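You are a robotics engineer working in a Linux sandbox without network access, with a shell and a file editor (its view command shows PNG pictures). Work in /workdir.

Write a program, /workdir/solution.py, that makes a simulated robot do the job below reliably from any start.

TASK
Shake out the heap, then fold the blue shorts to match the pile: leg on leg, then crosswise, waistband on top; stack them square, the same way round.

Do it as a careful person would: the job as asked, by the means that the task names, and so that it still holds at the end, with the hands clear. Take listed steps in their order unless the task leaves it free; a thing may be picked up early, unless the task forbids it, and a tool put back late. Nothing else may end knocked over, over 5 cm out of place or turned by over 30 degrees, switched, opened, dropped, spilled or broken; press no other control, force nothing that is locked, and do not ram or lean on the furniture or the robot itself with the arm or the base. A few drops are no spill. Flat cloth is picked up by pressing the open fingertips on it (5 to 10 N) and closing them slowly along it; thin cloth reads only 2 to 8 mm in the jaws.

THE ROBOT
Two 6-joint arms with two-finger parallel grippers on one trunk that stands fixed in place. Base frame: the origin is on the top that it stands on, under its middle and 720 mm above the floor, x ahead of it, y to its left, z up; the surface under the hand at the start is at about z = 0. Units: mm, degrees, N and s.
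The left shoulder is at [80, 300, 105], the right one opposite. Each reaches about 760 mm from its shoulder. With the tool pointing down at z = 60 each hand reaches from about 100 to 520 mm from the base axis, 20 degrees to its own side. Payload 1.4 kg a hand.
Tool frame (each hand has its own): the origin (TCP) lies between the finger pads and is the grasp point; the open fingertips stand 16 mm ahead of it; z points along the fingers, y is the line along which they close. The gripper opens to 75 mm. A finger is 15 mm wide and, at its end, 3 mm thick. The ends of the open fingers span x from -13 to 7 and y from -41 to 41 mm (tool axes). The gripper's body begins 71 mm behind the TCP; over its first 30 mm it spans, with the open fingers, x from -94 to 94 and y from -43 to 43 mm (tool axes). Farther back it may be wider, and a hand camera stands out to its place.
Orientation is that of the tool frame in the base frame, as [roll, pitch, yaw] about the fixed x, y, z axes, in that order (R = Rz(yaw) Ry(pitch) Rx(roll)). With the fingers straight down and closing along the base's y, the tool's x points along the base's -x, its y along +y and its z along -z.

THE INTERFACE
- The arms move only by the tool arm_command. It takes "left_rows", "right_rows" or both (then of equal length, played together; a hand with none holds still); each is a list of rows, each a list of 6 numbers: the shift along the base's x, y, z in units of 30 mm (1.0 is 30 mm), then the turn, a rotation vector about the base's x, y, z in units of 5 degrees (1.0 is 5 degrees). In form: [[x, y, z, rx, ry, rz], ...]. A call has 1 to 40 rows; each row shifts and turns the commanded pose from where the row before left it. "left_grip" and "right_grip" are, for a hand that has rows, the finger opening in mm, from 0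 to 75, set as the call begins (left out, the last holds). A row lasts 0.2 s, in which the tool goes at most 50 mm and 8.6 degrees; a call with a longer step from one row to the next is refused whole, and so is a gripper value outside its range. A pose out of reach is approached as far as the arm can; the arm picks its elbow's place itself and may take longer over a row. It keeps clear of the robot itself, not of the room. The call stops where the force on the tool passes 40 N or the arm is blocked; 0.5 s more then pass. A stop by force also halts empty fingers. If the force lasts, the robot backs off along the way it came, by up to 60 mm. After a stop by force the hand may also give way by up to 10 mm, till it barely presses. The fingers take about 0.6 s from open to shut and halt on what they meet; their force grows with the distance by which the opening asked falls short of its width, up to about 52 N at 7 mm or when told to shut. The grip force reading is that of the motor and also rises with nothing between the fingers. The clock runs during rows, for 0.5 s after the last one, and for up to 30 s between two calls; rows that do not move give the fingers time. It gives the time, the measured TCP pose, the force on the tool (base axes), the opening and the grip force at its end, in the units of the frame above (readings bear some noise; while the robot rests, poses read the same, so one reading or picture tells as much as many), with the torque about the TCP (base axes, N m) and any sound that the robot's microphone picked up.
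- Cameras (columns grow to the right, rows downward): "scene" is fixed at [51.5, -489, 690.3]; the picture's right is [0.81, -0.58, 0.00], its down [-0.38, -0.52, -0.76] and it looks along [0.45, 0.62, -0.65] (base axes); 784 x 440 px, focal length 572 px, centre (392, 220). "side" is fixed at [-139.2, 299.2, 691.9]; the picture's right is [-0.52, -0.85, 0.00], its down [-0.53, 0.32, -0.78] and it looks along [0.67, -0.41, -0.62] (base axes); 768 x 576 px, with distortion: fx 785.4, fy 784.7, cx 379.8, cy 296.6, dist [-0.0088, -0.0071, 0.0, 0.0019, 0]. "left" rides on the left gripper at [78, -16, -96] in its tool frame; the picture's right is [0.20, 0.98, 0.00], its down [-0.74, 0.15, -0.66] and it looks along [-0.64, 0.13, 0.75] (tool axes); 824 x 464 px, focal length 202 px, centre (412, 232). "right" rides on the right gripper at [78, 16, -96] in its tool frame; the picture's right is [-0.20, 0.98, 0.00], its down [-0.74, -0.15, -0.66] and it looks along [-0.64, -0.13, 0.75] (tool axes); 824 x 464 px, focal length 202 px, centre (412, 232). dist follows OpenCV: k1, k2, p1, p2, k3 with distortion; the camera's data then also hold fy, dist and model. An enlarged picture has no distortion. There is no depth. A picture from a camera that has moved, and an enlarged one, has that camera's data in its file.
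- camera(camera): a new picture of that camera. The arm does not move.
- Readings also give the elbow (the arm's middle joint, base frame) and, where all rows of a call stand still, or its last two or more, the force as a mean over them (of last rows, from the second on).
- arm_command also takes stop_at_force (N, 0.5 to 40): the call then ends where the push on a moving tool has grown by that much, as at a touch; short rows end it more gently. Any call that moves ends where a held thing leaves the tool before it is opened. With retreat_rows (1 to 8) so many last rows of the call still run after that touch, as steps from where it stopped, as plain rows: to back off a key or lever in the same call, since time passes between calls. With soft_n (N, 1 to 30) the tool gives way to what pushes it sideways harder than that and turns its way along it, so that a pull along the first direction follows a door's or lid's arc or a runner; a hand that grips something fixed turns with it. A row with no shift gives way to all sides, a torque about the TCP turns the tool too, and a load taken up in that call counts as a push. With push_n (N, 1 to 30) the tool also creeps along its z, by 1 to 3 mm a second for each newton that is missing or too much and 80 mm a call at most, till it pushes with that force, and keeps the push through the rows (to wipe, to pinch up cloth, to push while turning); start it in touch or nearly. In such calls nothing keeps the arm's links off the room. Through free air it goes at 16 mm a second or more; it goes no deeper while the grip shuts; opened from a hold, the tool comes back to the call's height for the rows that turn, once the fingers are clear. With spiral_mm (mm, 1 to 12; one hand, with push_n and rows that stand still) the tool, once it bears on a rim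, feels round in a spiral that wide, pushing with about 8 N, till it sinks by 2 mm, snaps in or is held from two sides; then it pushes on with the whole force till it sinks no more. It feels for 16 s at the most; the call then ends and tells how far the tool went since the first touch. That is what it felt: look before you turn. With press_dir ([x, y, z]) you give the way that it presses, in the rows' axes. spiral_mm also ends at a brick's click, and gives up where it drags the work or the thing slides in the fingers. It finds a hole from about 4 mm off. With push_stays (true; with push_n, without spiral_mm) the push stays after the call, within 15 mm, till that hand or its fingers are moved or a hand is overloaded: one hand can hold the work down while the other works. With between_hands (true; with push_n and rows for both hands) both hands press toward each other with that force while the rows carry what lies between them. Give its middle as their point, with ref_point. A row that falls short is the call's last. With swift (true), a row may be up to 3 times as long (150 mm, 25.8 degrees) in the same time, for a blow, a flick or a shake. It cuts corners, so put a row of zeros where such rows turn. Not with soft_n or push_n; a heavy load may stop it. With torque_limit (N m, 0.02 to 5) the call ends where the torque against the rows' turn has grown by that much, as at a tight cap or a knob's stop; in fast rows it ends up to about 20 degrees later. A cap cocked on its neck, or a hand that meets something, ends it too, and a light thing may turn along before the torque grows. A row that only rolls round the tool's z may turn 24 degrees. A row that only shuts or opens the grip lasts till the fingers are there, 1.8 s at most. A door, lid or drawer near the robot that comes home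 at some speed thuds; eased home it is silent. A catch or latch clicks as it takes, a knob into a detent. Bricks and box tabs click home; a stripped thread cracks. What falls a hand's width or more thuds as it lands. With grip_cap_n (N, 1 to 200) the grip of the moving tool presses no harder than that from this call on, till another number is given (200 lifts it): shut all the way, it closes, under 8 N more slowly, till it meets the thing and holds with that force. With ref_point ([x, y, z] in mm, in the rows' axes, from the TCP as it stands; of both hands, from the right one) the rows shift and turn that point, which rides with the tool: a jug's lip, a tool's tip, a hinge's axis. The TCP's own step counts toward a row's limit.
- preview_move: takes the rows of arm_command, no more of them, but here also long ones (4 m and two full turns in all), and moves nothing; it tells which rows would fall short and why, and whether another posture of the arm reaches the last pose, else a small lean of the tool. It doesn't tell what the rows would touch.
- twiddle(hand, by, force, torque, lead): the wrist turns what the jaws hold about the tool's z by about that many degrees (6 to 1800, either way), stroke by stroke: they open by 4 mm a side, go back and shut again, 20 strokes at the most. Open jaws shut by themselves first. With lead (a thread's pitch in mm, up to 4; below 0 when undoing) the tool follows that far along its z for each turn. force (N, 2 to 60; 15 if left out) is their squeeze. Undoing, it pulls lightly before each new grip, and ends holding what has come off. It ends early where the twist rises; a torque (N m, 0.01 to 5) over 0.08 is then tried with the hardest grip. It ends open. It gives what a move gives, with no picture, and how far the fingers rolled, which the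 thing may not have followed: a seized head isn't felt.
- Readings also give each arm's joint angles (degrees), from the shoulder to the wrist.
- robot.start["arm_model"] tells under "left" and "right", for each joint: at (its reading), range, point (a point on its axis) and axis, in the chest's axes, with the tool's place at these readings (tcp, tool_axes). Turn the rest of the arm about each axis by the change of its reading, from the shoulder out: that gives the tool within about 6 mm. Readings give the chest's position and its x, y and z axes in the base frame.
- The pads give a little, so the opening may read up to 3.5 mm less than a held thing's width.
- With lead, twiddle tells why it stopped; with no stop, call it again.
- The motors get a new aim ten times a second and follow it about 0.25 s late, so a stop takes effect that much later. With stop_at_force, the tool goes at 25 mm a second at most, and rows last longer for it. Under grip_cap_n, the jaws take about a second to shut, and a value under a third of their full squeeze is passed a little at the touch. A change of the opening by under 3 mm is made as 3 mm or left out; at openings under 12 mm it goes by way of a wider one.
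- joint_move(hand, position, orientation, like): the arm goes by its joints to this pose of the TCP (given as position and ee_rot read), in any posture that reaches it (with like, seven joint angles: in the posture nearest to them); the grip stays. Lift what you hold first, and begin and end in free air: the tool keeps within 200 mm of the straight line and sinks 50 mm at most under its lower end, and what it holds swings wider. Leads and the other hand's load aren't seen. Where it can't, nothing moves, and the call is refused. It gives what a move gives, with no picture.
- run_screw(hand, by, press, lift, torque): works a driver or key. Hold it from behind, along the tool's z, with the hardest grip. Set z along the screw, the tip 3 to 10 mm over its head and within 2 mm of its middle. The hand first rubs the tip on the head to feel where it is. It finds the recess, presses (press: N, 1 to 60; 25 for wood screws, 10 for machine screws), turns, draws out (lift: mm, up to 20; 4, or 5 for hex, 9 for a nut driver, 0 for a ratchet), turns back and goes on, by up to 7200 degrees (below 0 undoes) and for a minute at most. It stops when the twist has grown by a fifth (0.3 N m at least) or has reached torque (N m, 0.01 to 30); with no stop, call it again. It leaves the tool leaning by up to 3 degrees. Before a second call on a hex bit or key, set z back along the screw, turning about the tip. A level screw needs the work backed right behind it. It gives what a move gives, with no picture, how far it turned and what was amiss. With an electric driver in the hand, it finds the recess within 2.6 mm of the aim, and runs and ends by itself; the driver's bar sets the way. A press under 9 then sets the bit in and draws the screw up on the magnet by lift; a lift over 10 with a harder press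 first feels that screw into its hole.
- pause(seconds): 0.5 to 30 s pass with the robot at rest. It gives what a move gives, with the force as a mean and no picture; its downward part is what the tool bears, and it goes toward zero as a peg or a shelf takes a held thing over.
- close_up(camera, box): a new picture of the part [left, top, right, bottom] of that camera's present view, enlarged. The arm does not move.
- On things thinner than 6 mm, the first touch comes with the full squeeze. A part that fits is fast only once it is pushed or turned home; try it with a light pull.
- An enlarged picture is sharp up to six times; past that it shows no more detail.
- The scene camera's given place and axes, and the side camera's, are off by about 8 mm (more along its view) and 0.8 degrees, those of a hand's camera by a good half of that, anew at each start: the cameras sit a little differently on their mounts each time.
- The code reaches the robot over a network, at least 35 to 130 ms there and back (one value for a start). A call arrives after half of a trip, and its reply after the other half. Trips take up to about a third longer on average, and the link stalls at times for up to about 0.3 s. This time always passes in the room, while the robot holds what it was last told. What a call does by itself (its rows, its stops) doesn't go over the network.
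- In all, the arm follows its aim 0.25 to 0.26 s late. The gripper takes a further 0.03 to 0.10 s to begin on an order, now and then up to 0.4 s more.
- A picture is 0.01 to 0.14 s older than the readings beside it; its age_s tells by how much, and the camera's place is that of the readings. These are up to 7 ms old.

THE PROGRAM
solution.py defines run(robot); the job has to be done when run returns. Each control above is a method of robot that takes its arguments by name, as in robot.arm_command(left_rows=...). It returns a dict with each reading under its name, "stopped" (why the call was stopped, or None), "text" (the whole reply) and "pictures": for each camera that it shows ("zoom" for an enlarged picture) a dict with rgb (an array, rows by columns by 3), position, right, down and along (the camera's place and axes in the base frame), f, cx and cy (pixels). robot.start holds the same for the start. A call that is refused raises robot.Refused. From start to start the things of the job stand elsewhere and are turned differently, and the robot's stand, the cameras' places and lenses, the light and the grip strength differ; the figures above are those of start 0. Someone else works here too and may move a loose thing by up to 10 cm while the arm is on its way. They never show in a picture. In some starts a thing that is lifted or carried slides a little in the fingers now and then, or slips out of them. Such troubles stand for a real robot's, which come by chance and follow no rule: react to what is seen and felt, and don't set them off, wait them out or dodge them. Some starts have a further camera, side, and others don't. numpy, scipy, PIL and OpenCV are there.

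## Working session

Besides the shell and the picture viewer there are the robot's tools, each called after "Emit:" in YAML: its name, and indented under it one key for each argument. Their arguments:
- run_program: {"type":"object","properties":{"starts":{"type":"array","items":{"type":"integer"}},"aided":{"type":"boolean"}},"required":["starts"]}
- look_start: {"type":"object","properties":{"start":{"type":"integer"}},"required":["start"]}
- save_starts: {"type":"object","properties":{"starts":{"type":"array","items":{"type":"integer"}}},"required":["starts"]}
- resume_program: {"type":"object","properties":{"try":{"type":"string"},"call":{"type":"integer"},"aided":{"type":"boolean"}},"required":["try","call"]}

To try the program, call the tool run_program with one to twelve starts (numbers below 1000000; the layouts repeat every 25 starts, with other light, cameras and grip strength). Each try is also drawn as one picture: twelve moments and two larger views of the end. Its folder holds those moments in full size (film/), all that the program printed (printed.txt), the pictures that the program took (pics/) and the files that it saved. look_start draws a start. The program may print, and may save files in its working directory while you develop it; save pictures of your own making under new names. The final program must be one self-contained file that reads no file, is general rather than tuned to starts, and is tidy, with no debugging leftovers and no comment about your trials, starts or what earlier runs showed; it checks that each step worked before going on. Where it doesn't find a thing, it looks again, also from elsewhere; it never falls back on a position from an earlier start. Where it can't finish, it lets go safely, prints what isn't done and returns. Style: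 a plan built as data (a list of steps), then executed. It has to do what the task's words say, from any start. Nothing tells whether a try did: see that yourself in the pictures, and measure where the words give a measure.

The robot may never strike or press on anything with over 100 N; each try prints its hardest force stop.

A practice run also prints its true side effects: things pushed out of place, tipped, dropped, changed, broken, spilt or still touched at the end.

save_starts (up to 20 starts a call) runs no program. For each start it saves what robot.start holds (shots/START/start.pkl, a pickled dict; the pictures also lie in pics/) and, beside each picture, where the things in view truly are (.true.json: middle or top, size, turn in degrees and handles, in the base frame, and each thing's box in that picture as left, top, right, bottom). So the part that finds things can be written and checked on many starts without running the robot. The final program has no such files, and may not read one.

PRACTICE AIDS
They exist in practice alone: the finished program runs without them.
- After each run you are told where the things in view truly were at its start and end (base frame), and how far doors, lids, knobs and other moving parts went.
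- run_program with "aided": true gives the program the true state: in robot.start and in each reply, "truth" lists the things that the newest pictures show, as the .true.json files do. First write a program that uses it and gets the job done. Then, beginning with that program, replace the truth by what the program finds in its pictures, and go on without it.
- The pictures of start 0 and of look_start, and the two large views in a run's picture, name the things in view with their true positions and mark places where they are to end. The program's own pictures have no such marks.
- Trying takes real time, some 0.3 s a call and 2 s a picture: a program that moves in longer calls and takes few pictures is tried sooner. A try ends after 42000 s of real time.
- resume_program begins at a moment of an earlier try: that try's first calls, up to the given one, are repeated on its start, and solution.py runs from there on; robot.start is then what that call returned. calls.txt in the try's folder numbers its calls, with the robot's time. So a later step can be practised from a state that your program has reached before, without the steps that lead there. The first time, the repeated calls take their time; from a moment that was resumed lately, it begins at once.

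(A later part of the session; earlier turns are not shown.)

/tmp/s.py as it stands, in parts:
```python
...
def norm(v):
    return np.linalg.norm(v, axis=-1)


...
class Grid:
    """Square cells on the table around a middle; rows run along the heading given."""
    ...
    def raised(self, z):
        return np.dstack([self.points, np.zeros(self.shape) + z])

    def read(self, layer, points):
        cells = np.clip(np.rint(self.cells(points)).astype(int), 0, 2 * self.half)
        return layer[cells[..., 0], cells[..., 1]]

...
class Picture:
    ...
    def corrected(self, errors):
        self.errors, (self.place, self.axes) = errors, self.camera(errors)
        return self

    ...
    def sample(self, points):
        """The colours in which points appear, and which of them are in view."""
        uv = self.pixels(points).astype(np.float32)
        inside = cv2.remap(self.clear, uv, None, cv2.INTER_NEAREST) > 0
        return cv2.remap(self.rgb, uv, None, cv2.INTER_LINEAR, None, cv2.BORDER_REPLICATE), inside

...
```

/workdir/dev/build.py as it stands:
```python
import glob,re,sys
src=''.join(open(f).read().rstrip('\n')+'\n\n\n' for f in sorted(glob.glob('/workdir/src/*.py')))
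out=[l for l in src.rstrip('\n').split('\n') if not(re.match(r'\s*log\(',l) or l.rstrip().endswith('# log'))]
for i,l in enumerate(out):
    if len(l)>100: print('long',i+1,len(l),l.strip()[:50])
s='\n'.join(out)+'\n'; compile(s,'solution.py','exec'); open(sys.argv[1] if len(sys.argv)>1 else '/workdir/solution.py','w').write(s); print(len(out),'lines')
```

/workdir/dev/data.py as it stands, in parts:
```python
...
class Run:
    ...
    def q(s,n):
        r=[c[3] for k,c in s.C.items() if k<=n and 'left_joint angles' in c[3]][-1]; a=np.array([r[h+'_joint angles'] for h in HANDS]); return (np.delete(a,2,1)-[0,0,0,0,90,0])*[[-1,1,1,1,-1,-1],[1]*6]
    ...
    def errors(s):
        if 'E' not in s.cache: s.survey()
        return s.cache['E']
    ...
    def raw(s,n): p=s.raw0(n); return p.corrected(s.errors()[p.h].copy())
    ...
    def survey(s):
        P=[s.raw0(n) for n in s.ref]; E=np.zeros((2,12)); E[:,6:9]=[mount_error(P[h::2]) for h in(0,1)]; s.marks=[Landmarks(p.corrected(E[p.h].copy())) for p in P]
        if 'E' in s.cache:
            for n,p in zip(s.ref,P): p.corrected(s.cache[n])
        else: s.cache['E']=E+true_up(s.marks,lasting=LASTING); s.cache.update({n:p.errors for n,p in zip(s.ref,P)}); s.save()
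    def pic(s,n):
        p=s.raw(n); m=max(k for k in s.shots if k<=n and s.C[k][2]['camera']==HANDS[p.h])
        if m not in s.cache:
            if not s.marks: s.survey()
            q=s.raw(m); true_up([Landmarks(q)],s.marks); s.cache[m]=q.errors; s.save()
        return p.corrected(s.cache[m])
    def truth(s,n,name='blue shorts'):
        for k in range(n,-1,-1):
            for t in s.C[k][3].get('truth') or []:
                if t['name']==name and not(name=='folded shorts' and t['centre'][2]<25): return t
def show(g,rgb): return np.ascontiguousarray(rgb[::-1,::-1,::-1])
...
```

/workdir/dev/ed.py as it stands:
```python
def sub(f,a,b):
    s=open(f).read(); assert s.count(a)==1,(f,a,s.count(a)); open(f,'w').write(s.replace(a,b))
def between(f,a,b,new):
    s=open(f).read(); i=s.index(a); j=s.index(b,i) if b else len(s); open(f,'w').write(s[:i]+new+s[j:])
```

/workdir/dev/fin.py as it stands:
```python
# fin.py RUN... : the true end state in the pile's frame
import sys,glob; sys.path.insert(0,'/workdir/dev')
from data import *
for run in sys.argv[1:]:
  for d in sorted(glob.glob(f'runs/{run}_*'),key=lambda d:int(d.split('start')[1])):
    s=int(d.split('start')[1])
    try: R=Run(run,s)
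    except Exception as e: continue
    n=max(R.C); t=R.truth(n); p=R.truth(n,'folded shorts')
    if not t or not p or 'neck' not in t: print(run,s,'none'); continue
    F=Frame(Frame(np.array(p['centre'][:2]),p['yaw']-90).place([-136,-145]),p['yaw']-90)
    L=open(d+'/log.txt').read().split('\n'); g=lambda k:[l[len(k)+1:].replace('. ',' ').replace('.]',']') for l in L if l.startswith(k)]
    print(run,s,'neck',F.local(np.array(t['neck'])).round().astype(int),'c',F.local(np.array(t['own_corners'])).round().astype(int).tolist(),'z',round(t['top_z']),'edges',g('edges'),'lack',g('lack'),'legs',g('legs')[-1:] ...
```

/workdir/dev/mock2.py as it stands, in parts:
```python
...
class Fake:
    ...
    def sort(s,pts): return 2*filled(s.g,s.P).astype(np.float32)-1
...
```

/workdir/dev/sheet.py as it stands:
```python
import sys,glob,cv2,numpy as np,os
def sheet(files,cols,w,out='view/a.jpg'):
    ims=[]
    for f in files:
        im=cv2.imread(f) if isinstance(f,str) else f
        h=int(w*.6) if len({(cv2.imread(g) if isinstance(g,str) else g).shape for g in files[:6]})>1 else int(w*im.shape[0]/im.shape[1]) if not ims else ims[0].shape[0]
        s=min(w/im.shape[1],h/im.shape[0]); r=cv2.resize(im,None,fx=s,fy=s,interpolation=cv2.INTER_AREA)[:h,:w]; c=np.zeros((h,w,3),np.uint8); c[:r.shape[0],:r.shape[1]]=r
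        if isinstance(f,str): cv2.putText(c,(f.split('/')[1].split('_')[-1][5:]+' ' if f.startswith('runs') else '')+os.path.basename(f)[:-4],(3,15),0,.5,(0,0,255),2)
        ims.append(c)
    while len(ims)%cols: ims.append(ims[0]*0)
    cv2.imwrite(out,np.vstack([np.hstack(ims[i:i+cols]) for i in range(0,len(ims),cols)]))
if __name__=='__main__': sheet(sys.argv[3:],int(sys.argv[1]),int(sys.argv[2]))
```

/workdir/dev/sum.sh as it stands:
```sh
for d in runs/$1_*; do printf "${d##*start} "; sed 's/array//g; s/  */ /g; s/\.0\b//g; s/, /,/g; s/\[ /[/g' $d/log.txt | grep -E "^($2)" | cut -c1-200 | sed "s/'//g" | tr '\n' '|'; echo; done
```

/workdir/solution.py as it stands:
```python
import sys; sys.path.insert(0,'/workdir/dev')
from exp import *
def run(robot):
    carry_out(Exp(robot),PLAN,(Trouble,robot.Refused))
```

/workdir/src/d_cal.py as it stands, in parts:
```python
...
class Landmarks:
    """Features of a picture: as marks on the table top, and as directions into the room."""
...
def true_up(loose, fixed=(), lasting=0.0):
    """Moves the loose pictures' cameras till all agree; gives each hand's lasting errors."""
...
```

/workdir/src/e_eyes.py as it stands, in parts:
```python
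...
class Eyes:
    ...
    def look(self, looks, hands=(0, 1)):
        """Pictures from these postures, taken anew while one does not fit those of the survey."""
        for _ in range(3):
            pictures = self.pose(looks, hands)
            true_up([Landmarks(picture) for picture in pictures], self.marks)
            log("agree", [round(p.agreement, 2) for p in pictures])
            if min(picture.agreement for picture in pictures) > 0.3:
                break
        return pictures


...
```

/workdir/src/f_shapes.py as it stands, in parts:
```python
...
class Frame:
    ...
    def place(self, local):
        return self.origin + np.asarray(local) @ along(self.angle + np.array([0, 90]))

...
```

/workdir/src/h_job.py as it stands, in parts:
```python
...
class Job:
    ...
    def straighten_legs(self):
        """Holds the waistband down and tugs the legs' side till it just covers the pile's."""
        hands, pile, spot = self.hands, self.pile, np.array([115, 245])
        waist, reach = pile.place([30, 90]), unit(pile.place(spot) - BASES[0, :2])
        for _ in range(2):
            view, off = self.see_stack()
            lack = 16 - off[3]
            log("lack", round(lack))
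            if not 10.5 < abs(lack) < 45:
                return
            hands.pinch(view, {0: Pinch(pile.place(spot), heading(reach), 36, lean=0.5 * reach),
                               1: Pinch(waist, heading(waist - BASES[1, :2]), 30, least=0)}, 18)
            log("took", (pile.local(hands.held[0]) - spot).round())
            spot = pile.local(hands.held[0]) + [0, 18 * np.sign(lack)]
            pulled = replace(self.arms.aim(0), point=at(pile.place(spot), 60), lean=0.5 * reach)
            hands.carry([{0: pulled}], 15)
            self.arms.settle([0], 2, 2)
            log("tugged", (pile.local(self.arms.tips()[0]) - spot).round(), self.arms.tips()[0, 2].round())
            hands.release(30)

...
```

```bash
cd /workdir; python3 dev/build.py; python3 dev/fin.py 047 | sed 's/, /,/g; s/  */ /g'; sh dev/sum.sh 047 "TROUBLE|legs|lengths|over " | cut -c1-260; python3 - <<'E'
import sys,glob; sys.path.insert(0,'/workdir/dev')
from sheet import *
sheet([cv2.imread(sorted(glob.glob(d+'/v*end.jpg'))[-1]) for d in sorted(glob.glob('runs/047_*'))],4,400)
E
```

```text
1521 lines
047 427 neck [ 5 26] c [[96,295],[152,275],[-20,155],[28,152]] z 86 edges ['[-16 -3 7 15]'] lack ['1'] legs ['[236 193]']
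047 435 neck [20 -8] c [[98,276],[146,305],[1,142],[22,124]] z 83 edges ['[-14 -17 9 21]'] lack ['-11','-7'] legs ['[253 196]']
047 436 neck [14 10] c [[57,286],[153,270],[13,153],[35,179]] z 81 edges ['[-0 -3 15 7]'] lack ['11','9'] legs ['[260 270]']
047 437 neck [-1 6] c [[69,297],[129,285],[6,181],[18,170]] z 81 edges ['[-12 19 -37 7]'] lack ['5'] legs ['[191 259]']
047 439 neck [-3 -3] c [[97,288],[156,262],[-6,163],[32,157]] z 78 edges ['[-12 -5 5 11]'] lack ['5'] legs ['[166 280]']
047 440 neck [ 2 17] c [[67,294],[119,256],[2,168],[10,192]] z 73 edges ['[-4 -5 3 9]'] lack ['7'] legs ['[174 168]']
047 441 neck [16 -2] c [[91,292],[129,283],[5,153],[-4,162]] z 79 edges ['[-12 -5 5 15]'] lack ['1'] legs ['[267 237]']
047 442 neck [-5 -5] c [[59,287],[134,293],[-18,157],[28,138]] z 74 edges ['[-10 -11 9 9]'] lack ['15','15'] legs ['[275 266]']
047 443 neck [19 4] c [[80,267],[140,282],[8,168],[23,159]] z 83 edges ['[-4 -5 11 9]'] lack ['7'] legs ['[249 254]']
047 444 neck [13 -9] c [[95,274],[141,257],[7,157],[19,143]] z 74 edges ['[ -6 -13 15 11]'] lack ['5'] legs ['[161 258]']
047 445 neck [-3 5] c [[64,291],[120,267],[-5,170],[5,180]] z 79 edges ['[-10 -1 5 9]'] lack ['19','17'] legs ['[211 256]']
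047 446 neck [-3 23] c [[42,274],[103,309],[-3,180],[23,175]] z 83 edges ['[ -8 1 -11 27]'] lack ['-13','-11'] legs ['[253 260]']
427 lengths [345. 373.]|legs [236. 193.]|over 1|
435 lengths [360. 374.]|legs [253. 196.]|over 17|
436 lengths [312. 323.]|legs [260. 270.]|over 5|
437 lengths [323. 345.]|legs [191. 259.]|over 11|TROUBLE have the stack square an edge of the shorts lies 37 mm from the piles|
439 lengths [318. 338.]|legs [164. 269.]|TROUBLE spread the shorts by their waistband a leg lies doubled over|lengths [296. 332.]|legs [166. 280.]|over 5|
440 lengths [339. 342.]|legs [250. 162.]|TROUBLE spread the shorts by their waistband a leg lies doubled over|lengths [328. 336.]|legs [174. 168.]|over 3|
441 lengths [301. 313.]|legs [267. 237.]|over 5|
442 lengths [323. 338.]|legs [275. 266.]|over 13|
443 lengths [348. 367.]|legs [249. 254.]|over 3|
444 lengths [337. 365.]|legs [150. 259.]|TROUBLE spread the shorts by their waistband a leg lies doubled over|lengths [313. 337.]|legs [150. 263.]|TROUBLE spread the shorts by their waistband a leg lies doubled over|lengths [304. 321.]|legs [161. 258.]|over 11
445 lengths [318. 342.]|legs [211. 256.]|over -3|
446 lengths [358. 358.]|legs [253. 260.]|over -1|TROUBLE have the stack square an edge of the shorts lies 27 mm from the piles|
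```

View /workdir/view/a.jpg

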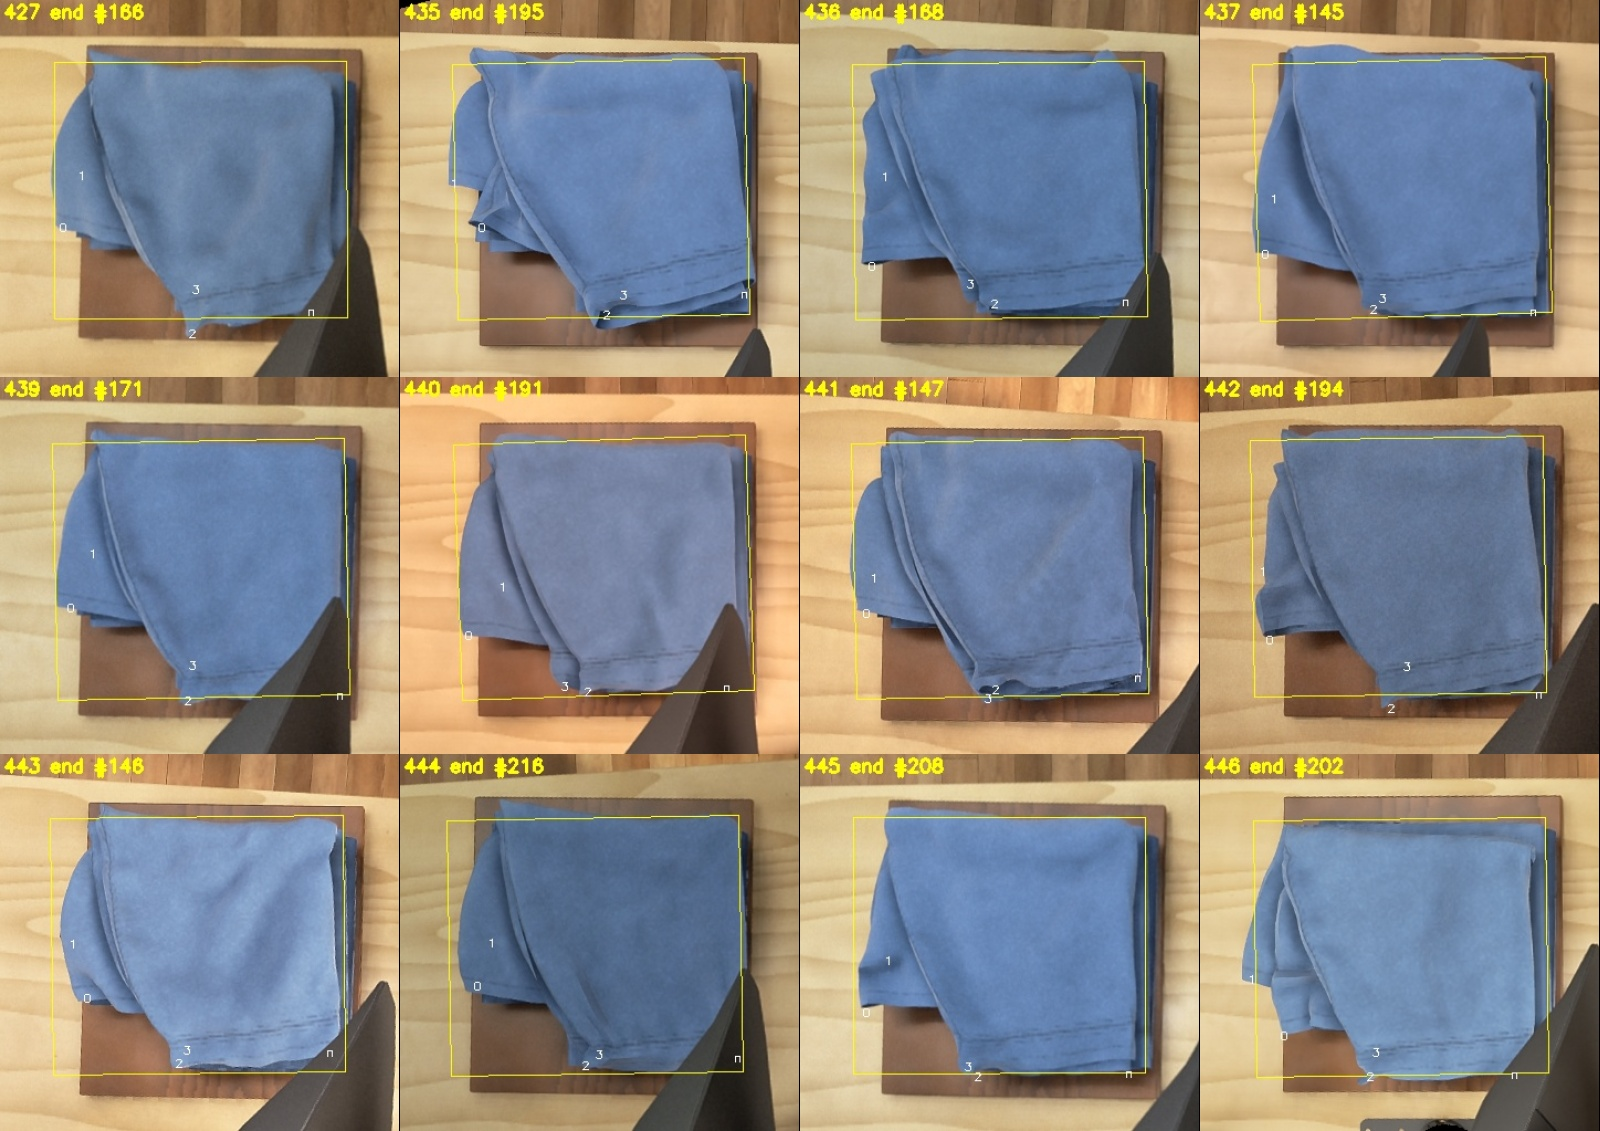

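```bash
cd /workdir; ls -l --time-style=full-iso runs/047_*/log.txt | awk '{print $7,$9}' | sort | cut -c1-8,19-; grep -E "^(agree|end|over|lack|edges)" runs/047_start437/log.txt | tail -14 | cut -c1-150; python3 - <<'E'
import sys; sys.path.insert(0,'/workdir/dev')
from data import *; from sheet import *
R=Run('047',437); sh=R.shots[-3:]; t=R.truth(max(R.C),'folded shorts'); F=Frame(Frame(np.array(t['centre'][:2]),t['yaw']-90).place([-136,-145]),t['yaw']-90)
g=Grid(F.place(MIDDLE),230,2.,F.angle); ims=[]; P=[R.pic(n) for n in sh]
for p in P: ims.append(show(g,p.sample(g.raised(50))[0]))
for p in P: ims.append(show(g,np.dstack([(p.sort(g.raised(50))*127+128).astype('u1')]*3)))
sheet([cv2.resize(i,(400,400)) for i in ims],3,400)
E
```

```text
07:21:47 runs/047_start437/log.txt
07:25:47 runs/047_start441/log.txt
07:27:40 runs/047_start443/log.txt
07:28:42 runs/047_start427/log.txt
07:31:11 runs/047_start436/log.txt
07:35:52 runs/047_start435/log.txt
07:36:06 runs/047_start445/log.txt
07:36:22 runs/047_start440/log.txt
07:37:17 runs/047_start439/log.txt
07:37:55 runs/047_start442/log.txt
07:41:06 runs/047_start446/log.txt
07:44:04 runs/047_start444/log.txt
agree [np.float64(0.84), np.float64(0.85)]
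overlap 0.9335402897389679
agree [np.float64(0.85), np.float64(0.83)]
agree [np.float64(0.79)]
end [[69, 297, 53], [129, 285, 44], [0, 171, 78], [9, 162, 56], [-1, 1, 50]] quad [[272, 274], [69, 297], [-1, 1], [241, 15]] 90.0 pile [0. 3.] -2 [44
over 11
agree [np.float64(0.85), np.float64(0.83)]
agree [np.float64(0.8)]
end [[69, 297, 53], [129, 285, 44], [0, 171, 78], [9, 162, 56], [-1, 1, 50]] quad [[272, 274], [69, 297], [-1, 1], [241, 15]] 90.0 pile [0. 3.] -2 [44
lack 5
agree [np.float64(0.81), np.float64(0.59)]
agree [np.float64(0.8)]
end [[69, 297, 53], [129, 285, 44], [6, 181, 69], [18, 170, 52], [-1, 6, 53]] quad [[287, 269], [69, 297], [-1, 6], [251, 11]] 81.0 pile [0. 3.] -2 [4
edges [-12.  19. -37.   7.]
```

View /workdir/view/a.jpg

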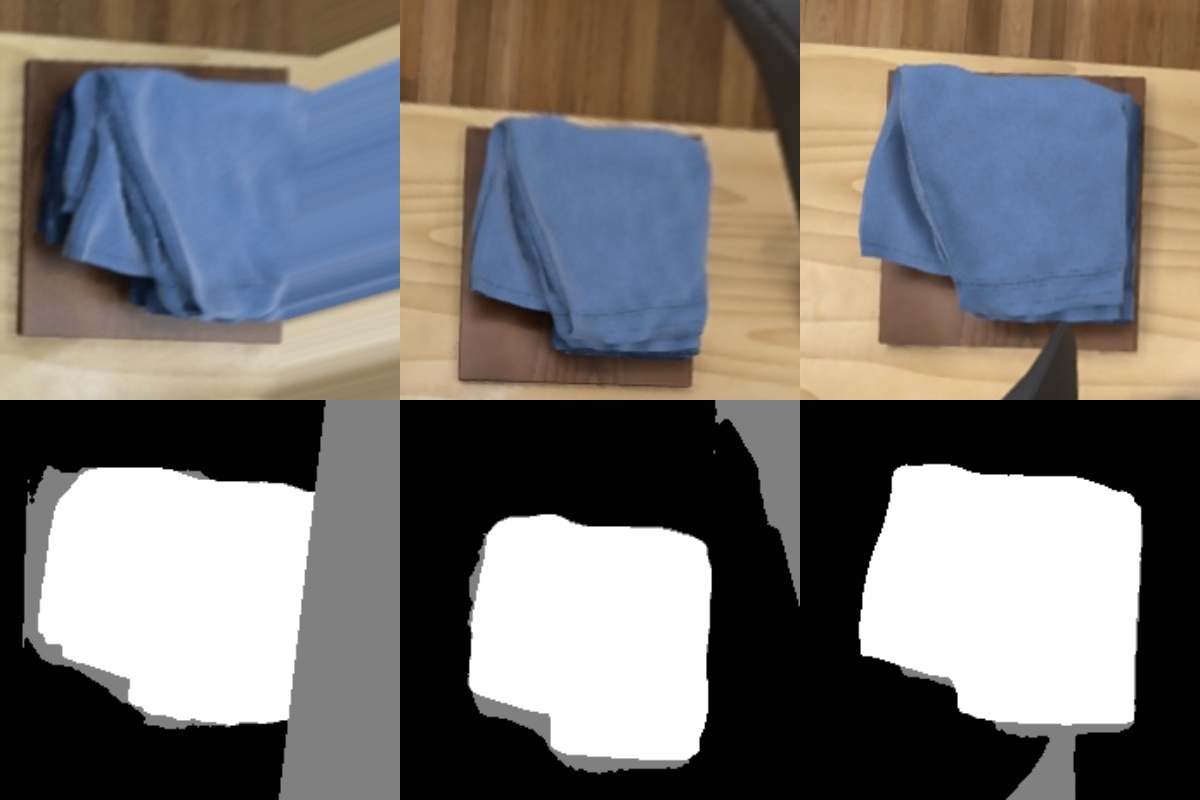

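```bash
cd /workdir; cat src/d_cal.py; tail -16 runs/047_start437/log.txt | cut -c1-200; python3 - <<'E'
import sys; sys.path.insert(0,'/workdir/dev')
from data import *; from sheet import *
R=Run('047',437); ims=[]
print(R.errors())
for n in [R.ref[3]]+R.shots[-8::3]:
    p=R.pic(n); r=R.raw(n); print(n,p.h,R.q(n)[1],(p.errors-r.errors),p.place-r.place); ims.append(p.rgb[...,::-1].copy())
sheet(ims,2,700)
E
```

```text
# ---------------------------------------------------------------------------- truing the cameras

GRIPPER_OUTLINE = np.array([[345, 180], [480, 180], [625, 300], [560, 464], [265, 464], [200, 300]])
# The likely errors of a hand's camera: those that last, and those of a single picture.
LASTING = np.array([0.5, 0.25, 0.25, 2.1, 1.4, 2.7, 1.2, 1.2, 1.5, 0.3, 0.3, 0.3])
PASSING = np.array([0.19, 0.2, 0.05, 0.05, 0.38, 0.2, 1.0, 1.0, 1.0, 0.08, 0.08, 0.08])


class Landmarks:
    """Features of a picture: as marks on the table top, and as directions into the room."""

    TABLE = Grid((250, -150), (550, 750), 2.0).raised(0)
    AROUND, ABOVE = np.meshgrid(np.arange(-180, 180, 0.25), np.radians(np.arange(-55, 35, 0.25)))
    ROOM = 1e6 * np.dstack([along(AROUND), np.tan(ABOVE)])

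    def __init__(self, picture):
        self.picture = picture
        self.grey = cv2.GaussianBlur(np.log(picture.rgb @ np.float32([0.5, 0.3, 0.2]) + 20),
                                     (0, 0), 0.7)
        free = cv2.fillPoly(np.ones(self.grey.shape, np.uint8), [GRIPPER_OUTLINE], 0)
        cloth = grown(blurred(blueness(picture.rgb), 2) - picture.wood_blue > 0.43, 2)
        self.kinds = [self.find(self.TABLE, free & ~cloth), self.find(self.ROOM, free)]

    def find(self, points, free):
        uv = self.picture.pixels(points).astype(np.float32)
        free = cv2.erode(cv2.remap(free, uv, None, cv2.INTER_NEAREST), np.ones((15, 15)))
        x, y, width, height = cv2.boundingRect(free)
        if min(width, height) < 30:
            return None
        uv, free = uv[y:y + height, x:x + width], free[y:y + height, x:x + width]
        flat = cv2.remap(self.grey, uv, None, cv2.INTER_LINEAR, None, cv2.BORDER_REPLICATE)
        flat -= cv2.GaussianBlur(flat, (0, 0), 12)
        flat /= np.sqrt(cv2.GaussianBlur(flat * flat, (0, 0), 12)) + 0.02
        flat = np.clip(128 + 60 * flat, 0, 255).astype(np.uint8)
        sift = cv2.SIFT_create(1200, contrastThreshold=0.02, edgeThreshold=12)
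        keys = list({key.pt: key for key in sift.detect(flat, free)}.values())
        if len(keys) < 10:
            return None
        for key in keys:
            key.angle = 0
        keys, looks = sift.compute(flat, keys)
        spots = np.float32([key.pt for key in keys])
        rays = self.picture.rays(cv2.remap(uv, spots[None], None, cv2.INTER_LINEAR)[0])
        return spots + np.float32([x, y]), unit(np.sqrt(looks)).astype(np.float32), rays

    def shared(self, other, kind):
        """Pairs of rays, one of each camera, that go to the same feature."""
        a, b = self.kinds[kind], other.kinds[kind]
        if a is None or b is None:
            return np.zeros((0, 2, 3))
        unlike = 2 - 2 * a[1] @ b[1].T
        unlike[cdist(a[0], b[0]) > (75, 100)[kind]] = 0.9
        match, (best, second) = unlike.argmin(1), np.partition(unlike, 1, axis=1)[:, :2].T
        good = (unlike.argmin(0)[match] == np.arange(len(match))) & (best < 0.6 * second)
        good = np.flatnonzero(good & (best < 0.2))
        good = good[np.argsort(best[good])[:80]]
        return np.stack([a[2][good], b[2][match[good]]], 1)


def true_up(loose, fixed=(), lasting=0.0):
    """Moves the loose pictures' cameras till all agree; gives each hand's lasting errors."""
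    marks, pictures = [*loose, *fixed], [mark.picture for mark in loose]
    pairs = [(i, j) for i in range(len(loose)) for j in range(i + 1, len(marks))]
    ties = []
    for kind in (0, 1):
        rays = [marks[i].shared(marks[j], kind) for i, j in pairs]
        ties.append((np.repeat(pairs, [len(r) for r in rays], axis=0), np.concatenate(rays)))

    def gaps(moved=0, *camera):
        places = np.array([mark.picture.place for mark in marks])
        axes = np.array([mark.picture.axes for mark in marks])
        if camera:
            places[moved], axes[moved] = camera
        (eye, ray), (far_eye, far_ray) = [
            (places[who], np.einsum("nkij,nkj->nki", axes[who], rays)) for who, rays in ties]
        depth = -eye[..., 2] / np.minimum(ray[..., 2], -0.05)
        hits = (eye + ray * depth[..., None])[..., :2]
        planes = np.cross(far_eye[:, :1] - far_eye[:, 1:], far_ray)
        skew = (planes[:, 0] * far_ray[:, 1]).sum(1) / (norm(planes).mean(1) + 10)
        return np.vstack([(hits[:, 0] - hits[:, 1]) / (0.005 * norm(depth))[:, None],
                          np.outer(skew / 0.003, [1, 0])])

    owners = np.eye(2)[:, [picture.h for picture in pictures]]
    effect = np.vstack([np.kron(owners, lasting * np.eye(12)),
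                        np.kron(np.eye(len(loose)), np.diag(PASSING))])
    x = np.zeros(len(effect))
    for scale in (25, 20, 14, 10, 7, 5, 3, 2, 2, 1.4, 1, 1):
        gap = gaps()
        weight = 1 / (1 + (gap ** 2).sum(1, keepdims=True) / scale ** 2)
        slope = effect @ [((gaps(i, *camera) - gap) * weight).ravel() / 1e-3
                          for i, picture in enumerate(pictures)
                          for camera in zip(*picture.camera(picture.errors + 1e-3 * np.eye(12)))]
        pull = slope @ (gap * weight).ravel() + x
        step = -np.linalg.solve(slope @ slope.T + np.eye(len(x)), pull)
        x += step
        for picture, change in zip(pictures, (step @ effect).reshape(-1, 12)):
            picture.corrected(picture.errors + change)
    tied, agreeing = np.vstack([who for who, _ in ties]), norm(gaps()) < 2
    for i, picture in enumerate(pictures):
        picture.agreement = agreeing[(tied == i).any(1)].sum() / ((tied == i).sum() + 5)
    return lasting * x[:24].reshape(2, 12)


# The ends of the left hand's open fingers in its pictures, as pixels from their tips.
FINGER_ENDS = np.array([[[-1, 0], [1, 0], [2, 8], [-1, 26], [-22, 26]],
                        [[-1, 0], [1, 0], [18, 26], [-8, 26], [-6, 10]]])


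def mount_error(pictures):
    """How far a hand's camera sits from its given place (tool axes), judged by the fingertips."""
    last, h = pictures[-1], pictures[-1].h
    light = np.log(np.max([picture.rgb.max(-1) for picture in pictures], 0) + np.float32(40))
    tips, axes, _ = skeleton(last.q)
    ends = tips[h] + np.array([[5, -39.4, 0], [5, 39.4, 0]]) @ axes[h].T
    across, gaps = [], []
    for end, shape in zip(ends, FINGER_ENDS[::-1] * [-1, 1] if h else FINGER_ENDS):
        wedge = cv2.fillPoly(np.ones((36, 49), np.float32), [np.int32(shape + [24, 9])], 0)
        u, v = np.rint(last.pixels(end)).astype(int)
        likeness = cv2.matchTemplate(light[v - 34:v + 52, u - 49:u + 50], wedge,
                                     cv2.TM_CCOEFF_NORMED, mask=np.float32(grown(wedge == 0, 4)))
        _, best, _, spot = cv2.minMaxLoc(np.nan_to_num(likeness, posinf=0))
        ray = last.axes @ last.rays(np.add(spot, (u - 25, v - 25)))
        across.append((np.eye(3) - np.outer(ray, ray)) * (best > 0.6))
        gaps.append(across[-1] @ (end - last.place))
    return np.linalg.solve(sum(across) + 0.05 * np.eye(3), sum(gaps)) @ axes[h]


#136 t=223.0 real=3399 cpu=0.06 9  L[292. 429. 276.] F[1. 0. 1.] w75.0/0 R[ 570. -455.   83.] F[-4.  2.  2.] w39.8/0 n[ 320 -490   53] 
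#137 t=224.4 real=3434 cpu=0.04 4  L[292. 429. 276.] F[ 0. -0.  1.] w75.0/0 R[ 559. -451.  132.] F[ 3. -0.  1.] w39.8/0 n[ 320 -490   53] 
#138 t=227.6 real=3437 cpu=0.07 13 {'swift': True, 'left_grip': 75, 'right_grip': 75} L[414. 299. 407.] F[-1. -0. -1.] w75.0/0 R[ 247. -182.  496.] F[-0. -2.  0.] w75.0/0 n[ 320 -490   53] 
#139 t=228.4 real=3438 cpu=0.00 1  L[414. 298. 408.] F[-1. -1. -1.] w75.0/0 R[ 247. -181.  487.] F[ 1. -1.  1.] w75.0/0 n[ 320 -490   53] 
#140 t=None real=3439 cpu=0.00 camera left ([[370, -195, 53], [430, -203, 44], [315, -315, 69], [328, -325, 52], [320, -490, 53]], 0.31, 81.0)
#141 t=None real=3439 cpu=0.00 camera right ([[370, -195, 53], [430, -203, 44], [315, -315, 69], [328, -325, 52], [320, -490, 53]], 0.31, 81.0)
agree [np.float64(0.81), np.float64(0.59)]
#142 t=231.7 real=3443 cpu=0.84 9 {'swift': True, 'right_grip': 75} L[414. 298. 408.] F[-1. -1. -2.] w75.0/0 R[ 278. -519.  352.] F[-0.  0.  2.] w75.0/0 n[ 320 -490   53] 
#143 t=232.4 real=3444 cpu=0.00 1  L[414. 298. 408.] F[-1. -1. -2.] w75.0/0 R[ 279. -517.  354.] F[0. 0. 1.] w75.0/0 n[ 320 -490   53] 
#144 t=None real=3445 cpu=0.00 camera right ([[370, -195, 53], [430, -203, 44], [315, -315, 69], [328, -325, 52], [320, -490, 53]], 0.31, 81.0)
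agree [np.float64(0.8)]
#145 t=None real=3446 cpu=0.39 close_up right [145, 0, 441, 275] ([[370, -195, 53], [430, -203, 44], [315, -315, 69], [328, -325, 52], [320, -490, 53]], 0.31, 81.0)
end [[69, 297, 53], [129, 285, 44], [6, 181, 69], [18, 170, 52], [-1, 6, 53]] quad [[287, 269], [69, 297], [-1, 6], [251, 11]] 81.0 pile [0. 3.] -2 [447.0, -342.0]
edges [-12.  19. -37.   7.]
TROUBLE have the stack square an edge of the shorts lies 37 mm from the pile's
#146 t=235.2 real=3449 cpu=0.09 8 {'swift': True} L[250. 173. 490.] F[-0.  0. -1.] w75.0/0 R[ 416. -300.  406.] F[-1.  2. -3.] w75.0/0 n[ 320 -490   53] 
[[ 0.2  0.   0.   1.2  1.4  1.6 10.3 -1.1 -3.2  0.1 -0.2  0.1]
 [-0.1  0.1  0.1  6.6  1.2 -2.7 -4.8 -4.6  7.1 -0.1  0.  -0.1]]
8 1 [ 23.9 -20.6  53.4  83.6   3.   87.6] [ 0.  -0.1 -0.   0.  -0.2 -0.   0.8 -0.5 -0.2  0.   0.   0. ] [-1.7 -0.1 -0.4]
115 1 [ 23.7 -21.4  52.7  81.9   3.9  86.3] [ 0.  -0.1 -0.  -0.   0.3 -0.2  0.1 -0.1 -0.4 -0.  -0.  -0. ] [-0.9  0.  -0.6]
123 1 [ 24.2 -21.   53.7  82.1   3.7  87.8] [ 0.  -0.1 -0.   0.  -0.1  0.   0.1 -0.5 -0.1  0.   0.   0. ] [-1.  -0.5 -0.5]
141 1 [ 23.7 -20.5  51.1  84.7   3.6  86.4] [ 0.3 -9.3 -0.6 -0.7  0.6 -0.5 -1.   7.  -1.1 -1.7 -0.2 -0.2] [-59.7 -26.5 -18.3]
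```

View /workdir/view/a.jpg

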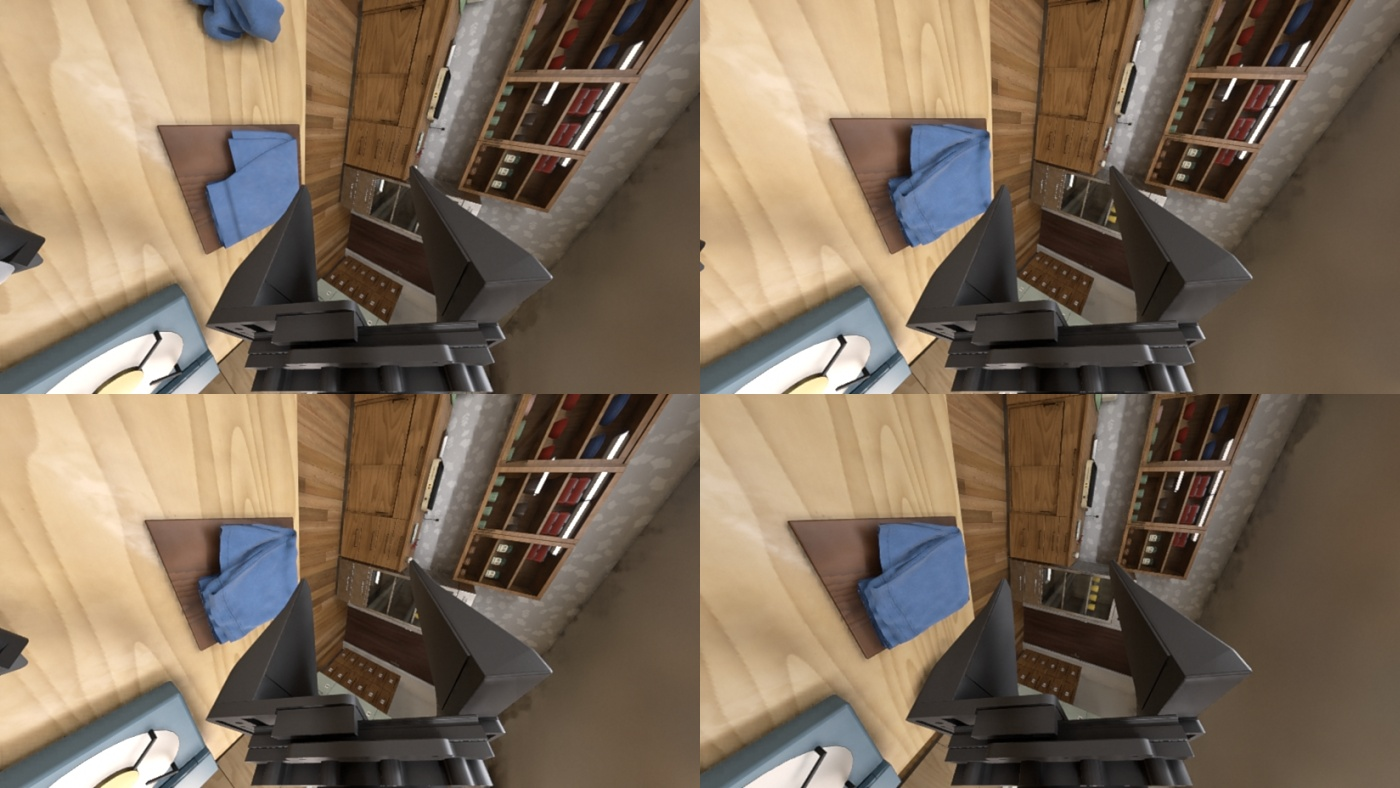

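```bash
cd /workdir; nproc; python3 - <<'E'
import sys; sys.path.insert(0,'/workdir/dev')
from ed import *
sub('src/d_cal.py',"def true_up(loose, fixed=(), lasting=0.0):","def true_up(loose, fixed=(), lasting=0.0, coarsest=25):")
sub('src/d_cal.py',"for scale in (25, 20, 14, 10, 7, 5, 3, 2, 2, 1.4, 1, 1):","for scale in np.minimum(coarsest, (25, 20, 14, 10, 7, 5, 3, 2, 2, 1.4, 1, 1)):")
E
cat > /tmp/fs.py <<'E'
import os; os.environ['OMP_NUM_THREADS']='1'; os.environ['OPENBLAS_NUM_THREADS']='1'
import sys,glob; sys.path.insert(0,'/workdir/dev')
from data import *
from multiprocessing import Pool
cv2.setNumThreads(1)
def f(a):
    R=Run(*a); R.survey(); out=[]
    for n in R.shots:
        if n in R.ref: continue
        r=R.raw(n)
        if min(abs(r.q[r.h]-L[r.h]).max() for L in LOOKS)>8: continue
        m=Landmarks(r); e0=r.errors.copy(); p0=r.place.copy(); row=[]
        for c in (25,7,3):
            r.corrected(e0.copy()); true_up([m],R.marks,coarsest=c); row+=[norm(r.place-p0),r.agreement]
        out.append((*a,n,*row))
    return out
if __name__=='__main__':
    A=[(d.split('/')[1][:3],int(d.split('start')[1])) for r in('047','042') for d in sorted(glob.glob(f'runs/{r}_*'))]
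    with Pool(4) as p: O=sum(p.map(f,A,1),[])
    M=np.array([o[3:] for o in O]); print(len(M)); np.set_printoptions(precision=2); print(np.percentile(M,[0,1,50,99,100],axis=0))
    for o,m in zip(O,M):
        if m[0]>6 or np.ptp(m[::2])>1.5: print(o[:3],m)
E
timeout 560 python3 /tmp/fs.py
```

```text
2
415
[[ 0.21  0.    0.21  0.21  0.21  0.21]
 [ 0.25  0.7   0.25  0.7   0.25  0.7 ]
 [ 1.38  0.84  1.38  0.84  1.38  0.84]
 [ 4.24  0.9   4.57  0.9   4.57  0.9 ]
 [67.87  0.91  6.76  0.91  6.76  0.91]]
('047', 437, 141) [67.87  0.44  6.76  0.21  6.76  0.21]
('042', 387, 150) [0.4  0.   6.   0.26 6.   0.26]
```

```bash
cd /workdir; python3 - <<'E'
import sys; sys.path.insert(0,'/workdir/dev')
from ed import *
sub('src/e_eyes.py',"true_up([Landmarks(picture) for picture in pictures], self.marks)","true_up([Landmarks(picture) for picture in pictures], self.marks, coarsest=7)")
sub('src/e_eyes.py',"for picture in pictures) > 0.3:","for picture in pictures) > 0.5:")
sub('src/h_job.py',"if not 10.5 < abs(lack) < 45:","if not 10.5 < lack < 45:")
sub('src/h_job.py',"[0, 18 * np.sign(lack)]","[0, 18]")
import glob,re,numpy as np
for r in('047','043','042'):
  A=[]
  for d in sorted(glob.glob(f'runs/{r}_*')):
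    L=[l for l in open(d+'/log.txt') if l.startswith('end')]
    if not L: continue
    row=[]
    for l in (L[0],L[-1]):
        oc=np.array(eval(l[4:l.index(' quad')]))[:,:2]; q=np.array(eval(l[l.index('quad')+5:l.index(']]',l.index('quad'))+2])); P=np.vstack([oc,q]); row+=[*P.min(0),*P.max(0)]
    if abs(row[1])>60: continue
    A.append(row); print(r,d[-3:],'first',[int(v) for v in row[:4]],'last',[int(v) for v in row[4:]],'size',row[6]-row[4],row[7]-row[5], 'quad',q.tolist())
  print('mean',np.mean(A,0).round(1),'sd',np.std(A,0).round(1))
E
```

```text
047 427 first [-18, -3, 274, 309] last [-20, -2, 283, 309] size 303 311 quad [[100, 309], [15, -2], [250, 7], [283, 263]]
047 435 first [7, -7, 279, 307] last [-18, -9, 282, 305] size 300 314 quad [[282, 269], [-18, 145], [16, -9], [259, 14]]
047 436 first [13, 2, 279, 287] last [13, 2, 285, 290] size 272 288 quad [[285, 251], [57, 290], [16, 2], [280, 24]]
047 437 first [-1, 1, 272, 297] last [-1, 6, 287, 297] size 288 291 quad [[287, 269], [69, 297], [-1, 6], [251, 11]]
047 439 first [-6, -7, 272, 300] last [-6, -7, 273, 300] size 279 307 quad [[94, 300], [-2, -7], [257, 4], [273, 261]]
047 440 first [2, 4, 273, 293] last [2, 8, 277, 294] size 275 286 quad [[67, 294], [4, 10], [254, 8], [277, 259]]
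047 441 first [-4, -4, 279, 305] last [-4, -4, 281, 305] size 285 309 quad [[281, 254], [92, 305], [14, -4], [250, 2]]
047 442 first [-15, -9, 277, 291] last [-18, -9, 281, 293] size 299 302 quad [[281, 263], [59, 287], [-4, -9], [273, 9]]
047 443 first [7, -3, 278, 282] last [8, -5, 282, 282] size 274 287 quad [[282, 254], [76, 281], [19, -3], [257, -5]]
047 444 first [3, -15, 281, 286] last [3, -16, 285, 286] size 282 302 quad [[89, 286], [3, -16], [261, -5], [285, 247]]
047 445 first [-4, -1, 274, 274] last [-5, 5, 276, 291] size 281 286 quad [[64, 291], [-3, 5], [262, 8], [276, 264]]
047 446 first [0, 2, 265, 309] last [-3, 0, 268, 309] size 271 309 quad [[42, 274], [-2, 12], [235, 0], [268, 274]]
mean [ -1.3  -3.3 275.2 295.   -4.1  -2.6 280.  296.8] sd [ 8.5  5.2  4.3 11.   9.9  6.8  5.3  8.6]
043 375 first [-17, -8, 264, 282] last [-18, -8, 264, 301] size 282 309 quad [[264, 266], [62, 301], [-5, -8], [238, -1]]
043 376 first [-18, 1, 250, 267] last [-19, 4, 253, 286] size 272 282 quad [[236, 286], [-18, 193], [13, 4], [253, 9]]
043 377 first [-6, -9, 259, 296] last [-7, -9, 261, 296] size 268 305 quad [[261, 265], [68, 296], [3, -9], [251, 9]]
043 378 first [5, -7, 279, 280] last [1, -6, 285, 290] size 284 296 quad [[69, 290], [10, -6], [253, -5], [285, 253]]
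043 379 first [-22, -4, 285, 290] last [-22, -8, 292, 290] size 314 298 quad [[82, 282], [-22, 30], [244, -8], [292, 230]]
043 380 first [-13, -23, 256, 276] last [-12, -23, 249, 276] size 261 299 quad [[234, 274], [47, 276], [7, -23], [249, -4]]
043 394 first [-13, -17, 270, 256] last [-17, -17, 269, 298] size 286 315 quad [[69, 298], [2, -17], [250, 1], [269, 262]]
043 395 first [-16, -9, 268, 289] last [-17, -8, 274, 289] size 291 297 quad [[274, 246], [84, 289], [-13, -8], [247, -1]]
043 398 first [-15, -6, 268, 283] last [-16, -6, 266, 289] size 282 295 quad [[71, 289], [-9, -6], [243, 3], [266, 262]]
043 399 first [-4, -21, 267, 301] last [-4, -21, 276, 301] size 280 322 quad [[276, 257], [96, 301], [-3, -21], [269, 18]]
mean [-11.9 -10.3 266.6 282.  -13.1 -10.2 268.9 291.6] sd [ 7.6  7.3  9.8 12.7  7.   7.6 12.7  7.3]
042 381 first [2, -6, 282, 287] last [-1, -6, 283, 287] size 284 293 quad [[283, 265], [66, 267], [7, -6], [258, -1]]
042 382 first [-6, -15, 276, 283] last [-6, -10, 279, 283] size 285 293 quad [[279, 247], [58, 283], [-6, 11], [256, -10]]
042 383 first [-6, 9, 286, 269] last [-7, 10, 289, 269] size 296 259 quad [[57, 269], [-7, 18], [249, 10], [289, 250]]
042 384 first [17, -9, 270, 282] last [17, -7, 282, 282] size 265 289 quad [[282, 259], [94, 282], [17, -7], [271, 1]]
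042 385 first [1, 0, 288, 293] last [0, -3, 289, 293] size 289 296 quad [[289, 253], [91, 293], [7, 1], [258, -3]]
042 386 first [21, -11, 281, 281] last [16, -11, 284, 281] size 268 292 quad [[284, 251], [79, 281], [22, -11], [275, 1]]
042 387 first [5, -25, 278, 286] last [18, -16, 300, 286] size 282 302 quad [[300, 253], [116, 281], [27, -16], [273, 3]]
042 389 first [35, -6, 268, 296] last [35, -9, 286, 296] size 251 305 quad [[286, 267], [104, 296], [37, -3], [263, -9]]
042 390 first [8, -7, 278, 305] last [6, -8, 283, 305] size 277 313 quad [[283, 254], [94, 305], [8, -8], [257, 2]]
042 391 first [1, -1, 275, 303] last [-2, -1, 280, 303] size 282 304 quad [[280, 259], [101, 303], [17, -1], [264, -1]]
042 392 first [17, -16, 270, 288] last [16, -15, 279, 288] size 263 303 quad [[73, 288], [25, -15], [267, 0], [279, 244]]
042 393 first [-6, -6, 252, 296] last [-8, -7, 258, 296] size 266 303 quad [[258, 262], [80, 296], [0, -1], [245, -7]]
mean [  7.4  -7.8 275.3 289.1   7.   -6.9 282.7 289.1] sd [12.2  8.3  9.2  9.7 12.8  6.6  9.3  9.7]
```

```bash
cd /workdir; cat > dev/geo.py <<'E'
import glob,re,numpy as np,sys
np.set_printoptions(suppress=True,precision=1,linewidth=220)
def rows():
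  for d in sorted(glob.glob('/workdir/runs/0[234]*_*')):
    try: T=open(d+'/log.txt').read().split('\n')
    except OSError: continue
    L=[l for l in T if l.startswith('end [[')]; G=[l for l in T if l.startswith('grips [[')]
    if not L or not G or 'quad' not in L[0]: continue
    try:
        g=np.array(eval(G[-1][6:G[-1].index(']]')+2]),float); out=[]
        for l in (L[0],L[-1]):
            oc=np.array(eval(l[4:l.index(']]')+2]))[:,:2]; q=np.array(eval(l[l.index('quad')+5:l.index(']]',l.index('quad'))+2])); out.append((oc,q))
    except Exception as e: continue
    oc,q=out[0]
    if len(oc)<5 or abs(oc[4]).max()>60: continue
    yield d.split('/')[-1],g,out,T
if __name__=='__main__':
  A={}
  for name,g,((oc,q),(oc2,q2)),T in rows():
    P=np.vstack([oc,q]); P2=np.vstack([oc2,q2]); fo=q[(q@[1,1]).argmax()]; fi=q[(q@[1,-1]).argmax()]
    A.setdefault(name[:3],[]).append([g[0,0]-g[1,0],g[:,0].mean(),*oc[4],*oc[2],*oc[0],*oc[1],*fo,*fi,*np.ptp(P,axis=0),*np.ptp(P2,axis=0)])
  print('run n  slant fold | neck | c2 | c0 | c1 | farout | farin | size first | size last')
  for r,a in A.items(): print(r,len(a),np.median(a,0).round().astype(int))
E
python3 dev/geo.py; ls old | tr '\n' ' '
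```

```text
run n  slant fold | neck | c2 | c0 | c1 | farout | farin | size first | size last
020 10 [ 16 233   4  12  -2 172  82 256 115 221 258 263 244  12 263 264 263 266]
024 9 [ 19 242  16  10  16 170  73 278 121 235 277 261 255   4 268 279 268 279]
027 10 [ 16 245   8  14   6 172  76 250 120 232 271 264 261  13 265 272 265 272]
030 6 [ 18 248 -40  20 -64 165  45 248  98 236  98 258  83  16 206 283 206 283]
031 1 [ 24 240  -2  37   1 167  59 292 106 258 264 276 254  18 269 284 269 284]
032 1 [ 22 239  -3  30   4 172  67 301 127 265 274 276 253  19 279 283 279 283]
034 11 [ 20 238  -7  16   1 169  74 287 119 264 259 266 249   9 269 290 269 290]
035 10 [ 20 237   4  10  11 170  79 262 118 262 273 252 248  -5 272 286 276 284]
036 9 [ 20 239   0  22   9 162  81 274 115 259 268 257 252  -5 276 290 278 295]
037 10 [ 18 237  -3  19  10 168  76 279 130 268 268 254 253   2 280 286 284 285]
040 12 [ 21 237  -2   5   4 163  76 246 122 258 270 249 252  -9 284 278 278 302]
042 12 [ 31 238  12  -1   9 160  84 282 126 275 277 256 257   0 272 300 280 299]
043 10 [ 34 237  -4  -8  -4 155  80 280 128 270 268 252 249   0 278 292 282 298]
047 12 [ 31 238   4   2   4 160  74 284 136 278 276 260 251   6 276 300 282 302]
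solution_039.py solution_044.py src_014 src_015 src_019 src_020 src_027 src_034 src_035 src_036 src_037 src_039 src_040 src_042 src_043 src_044 wrapper_020.py 
```

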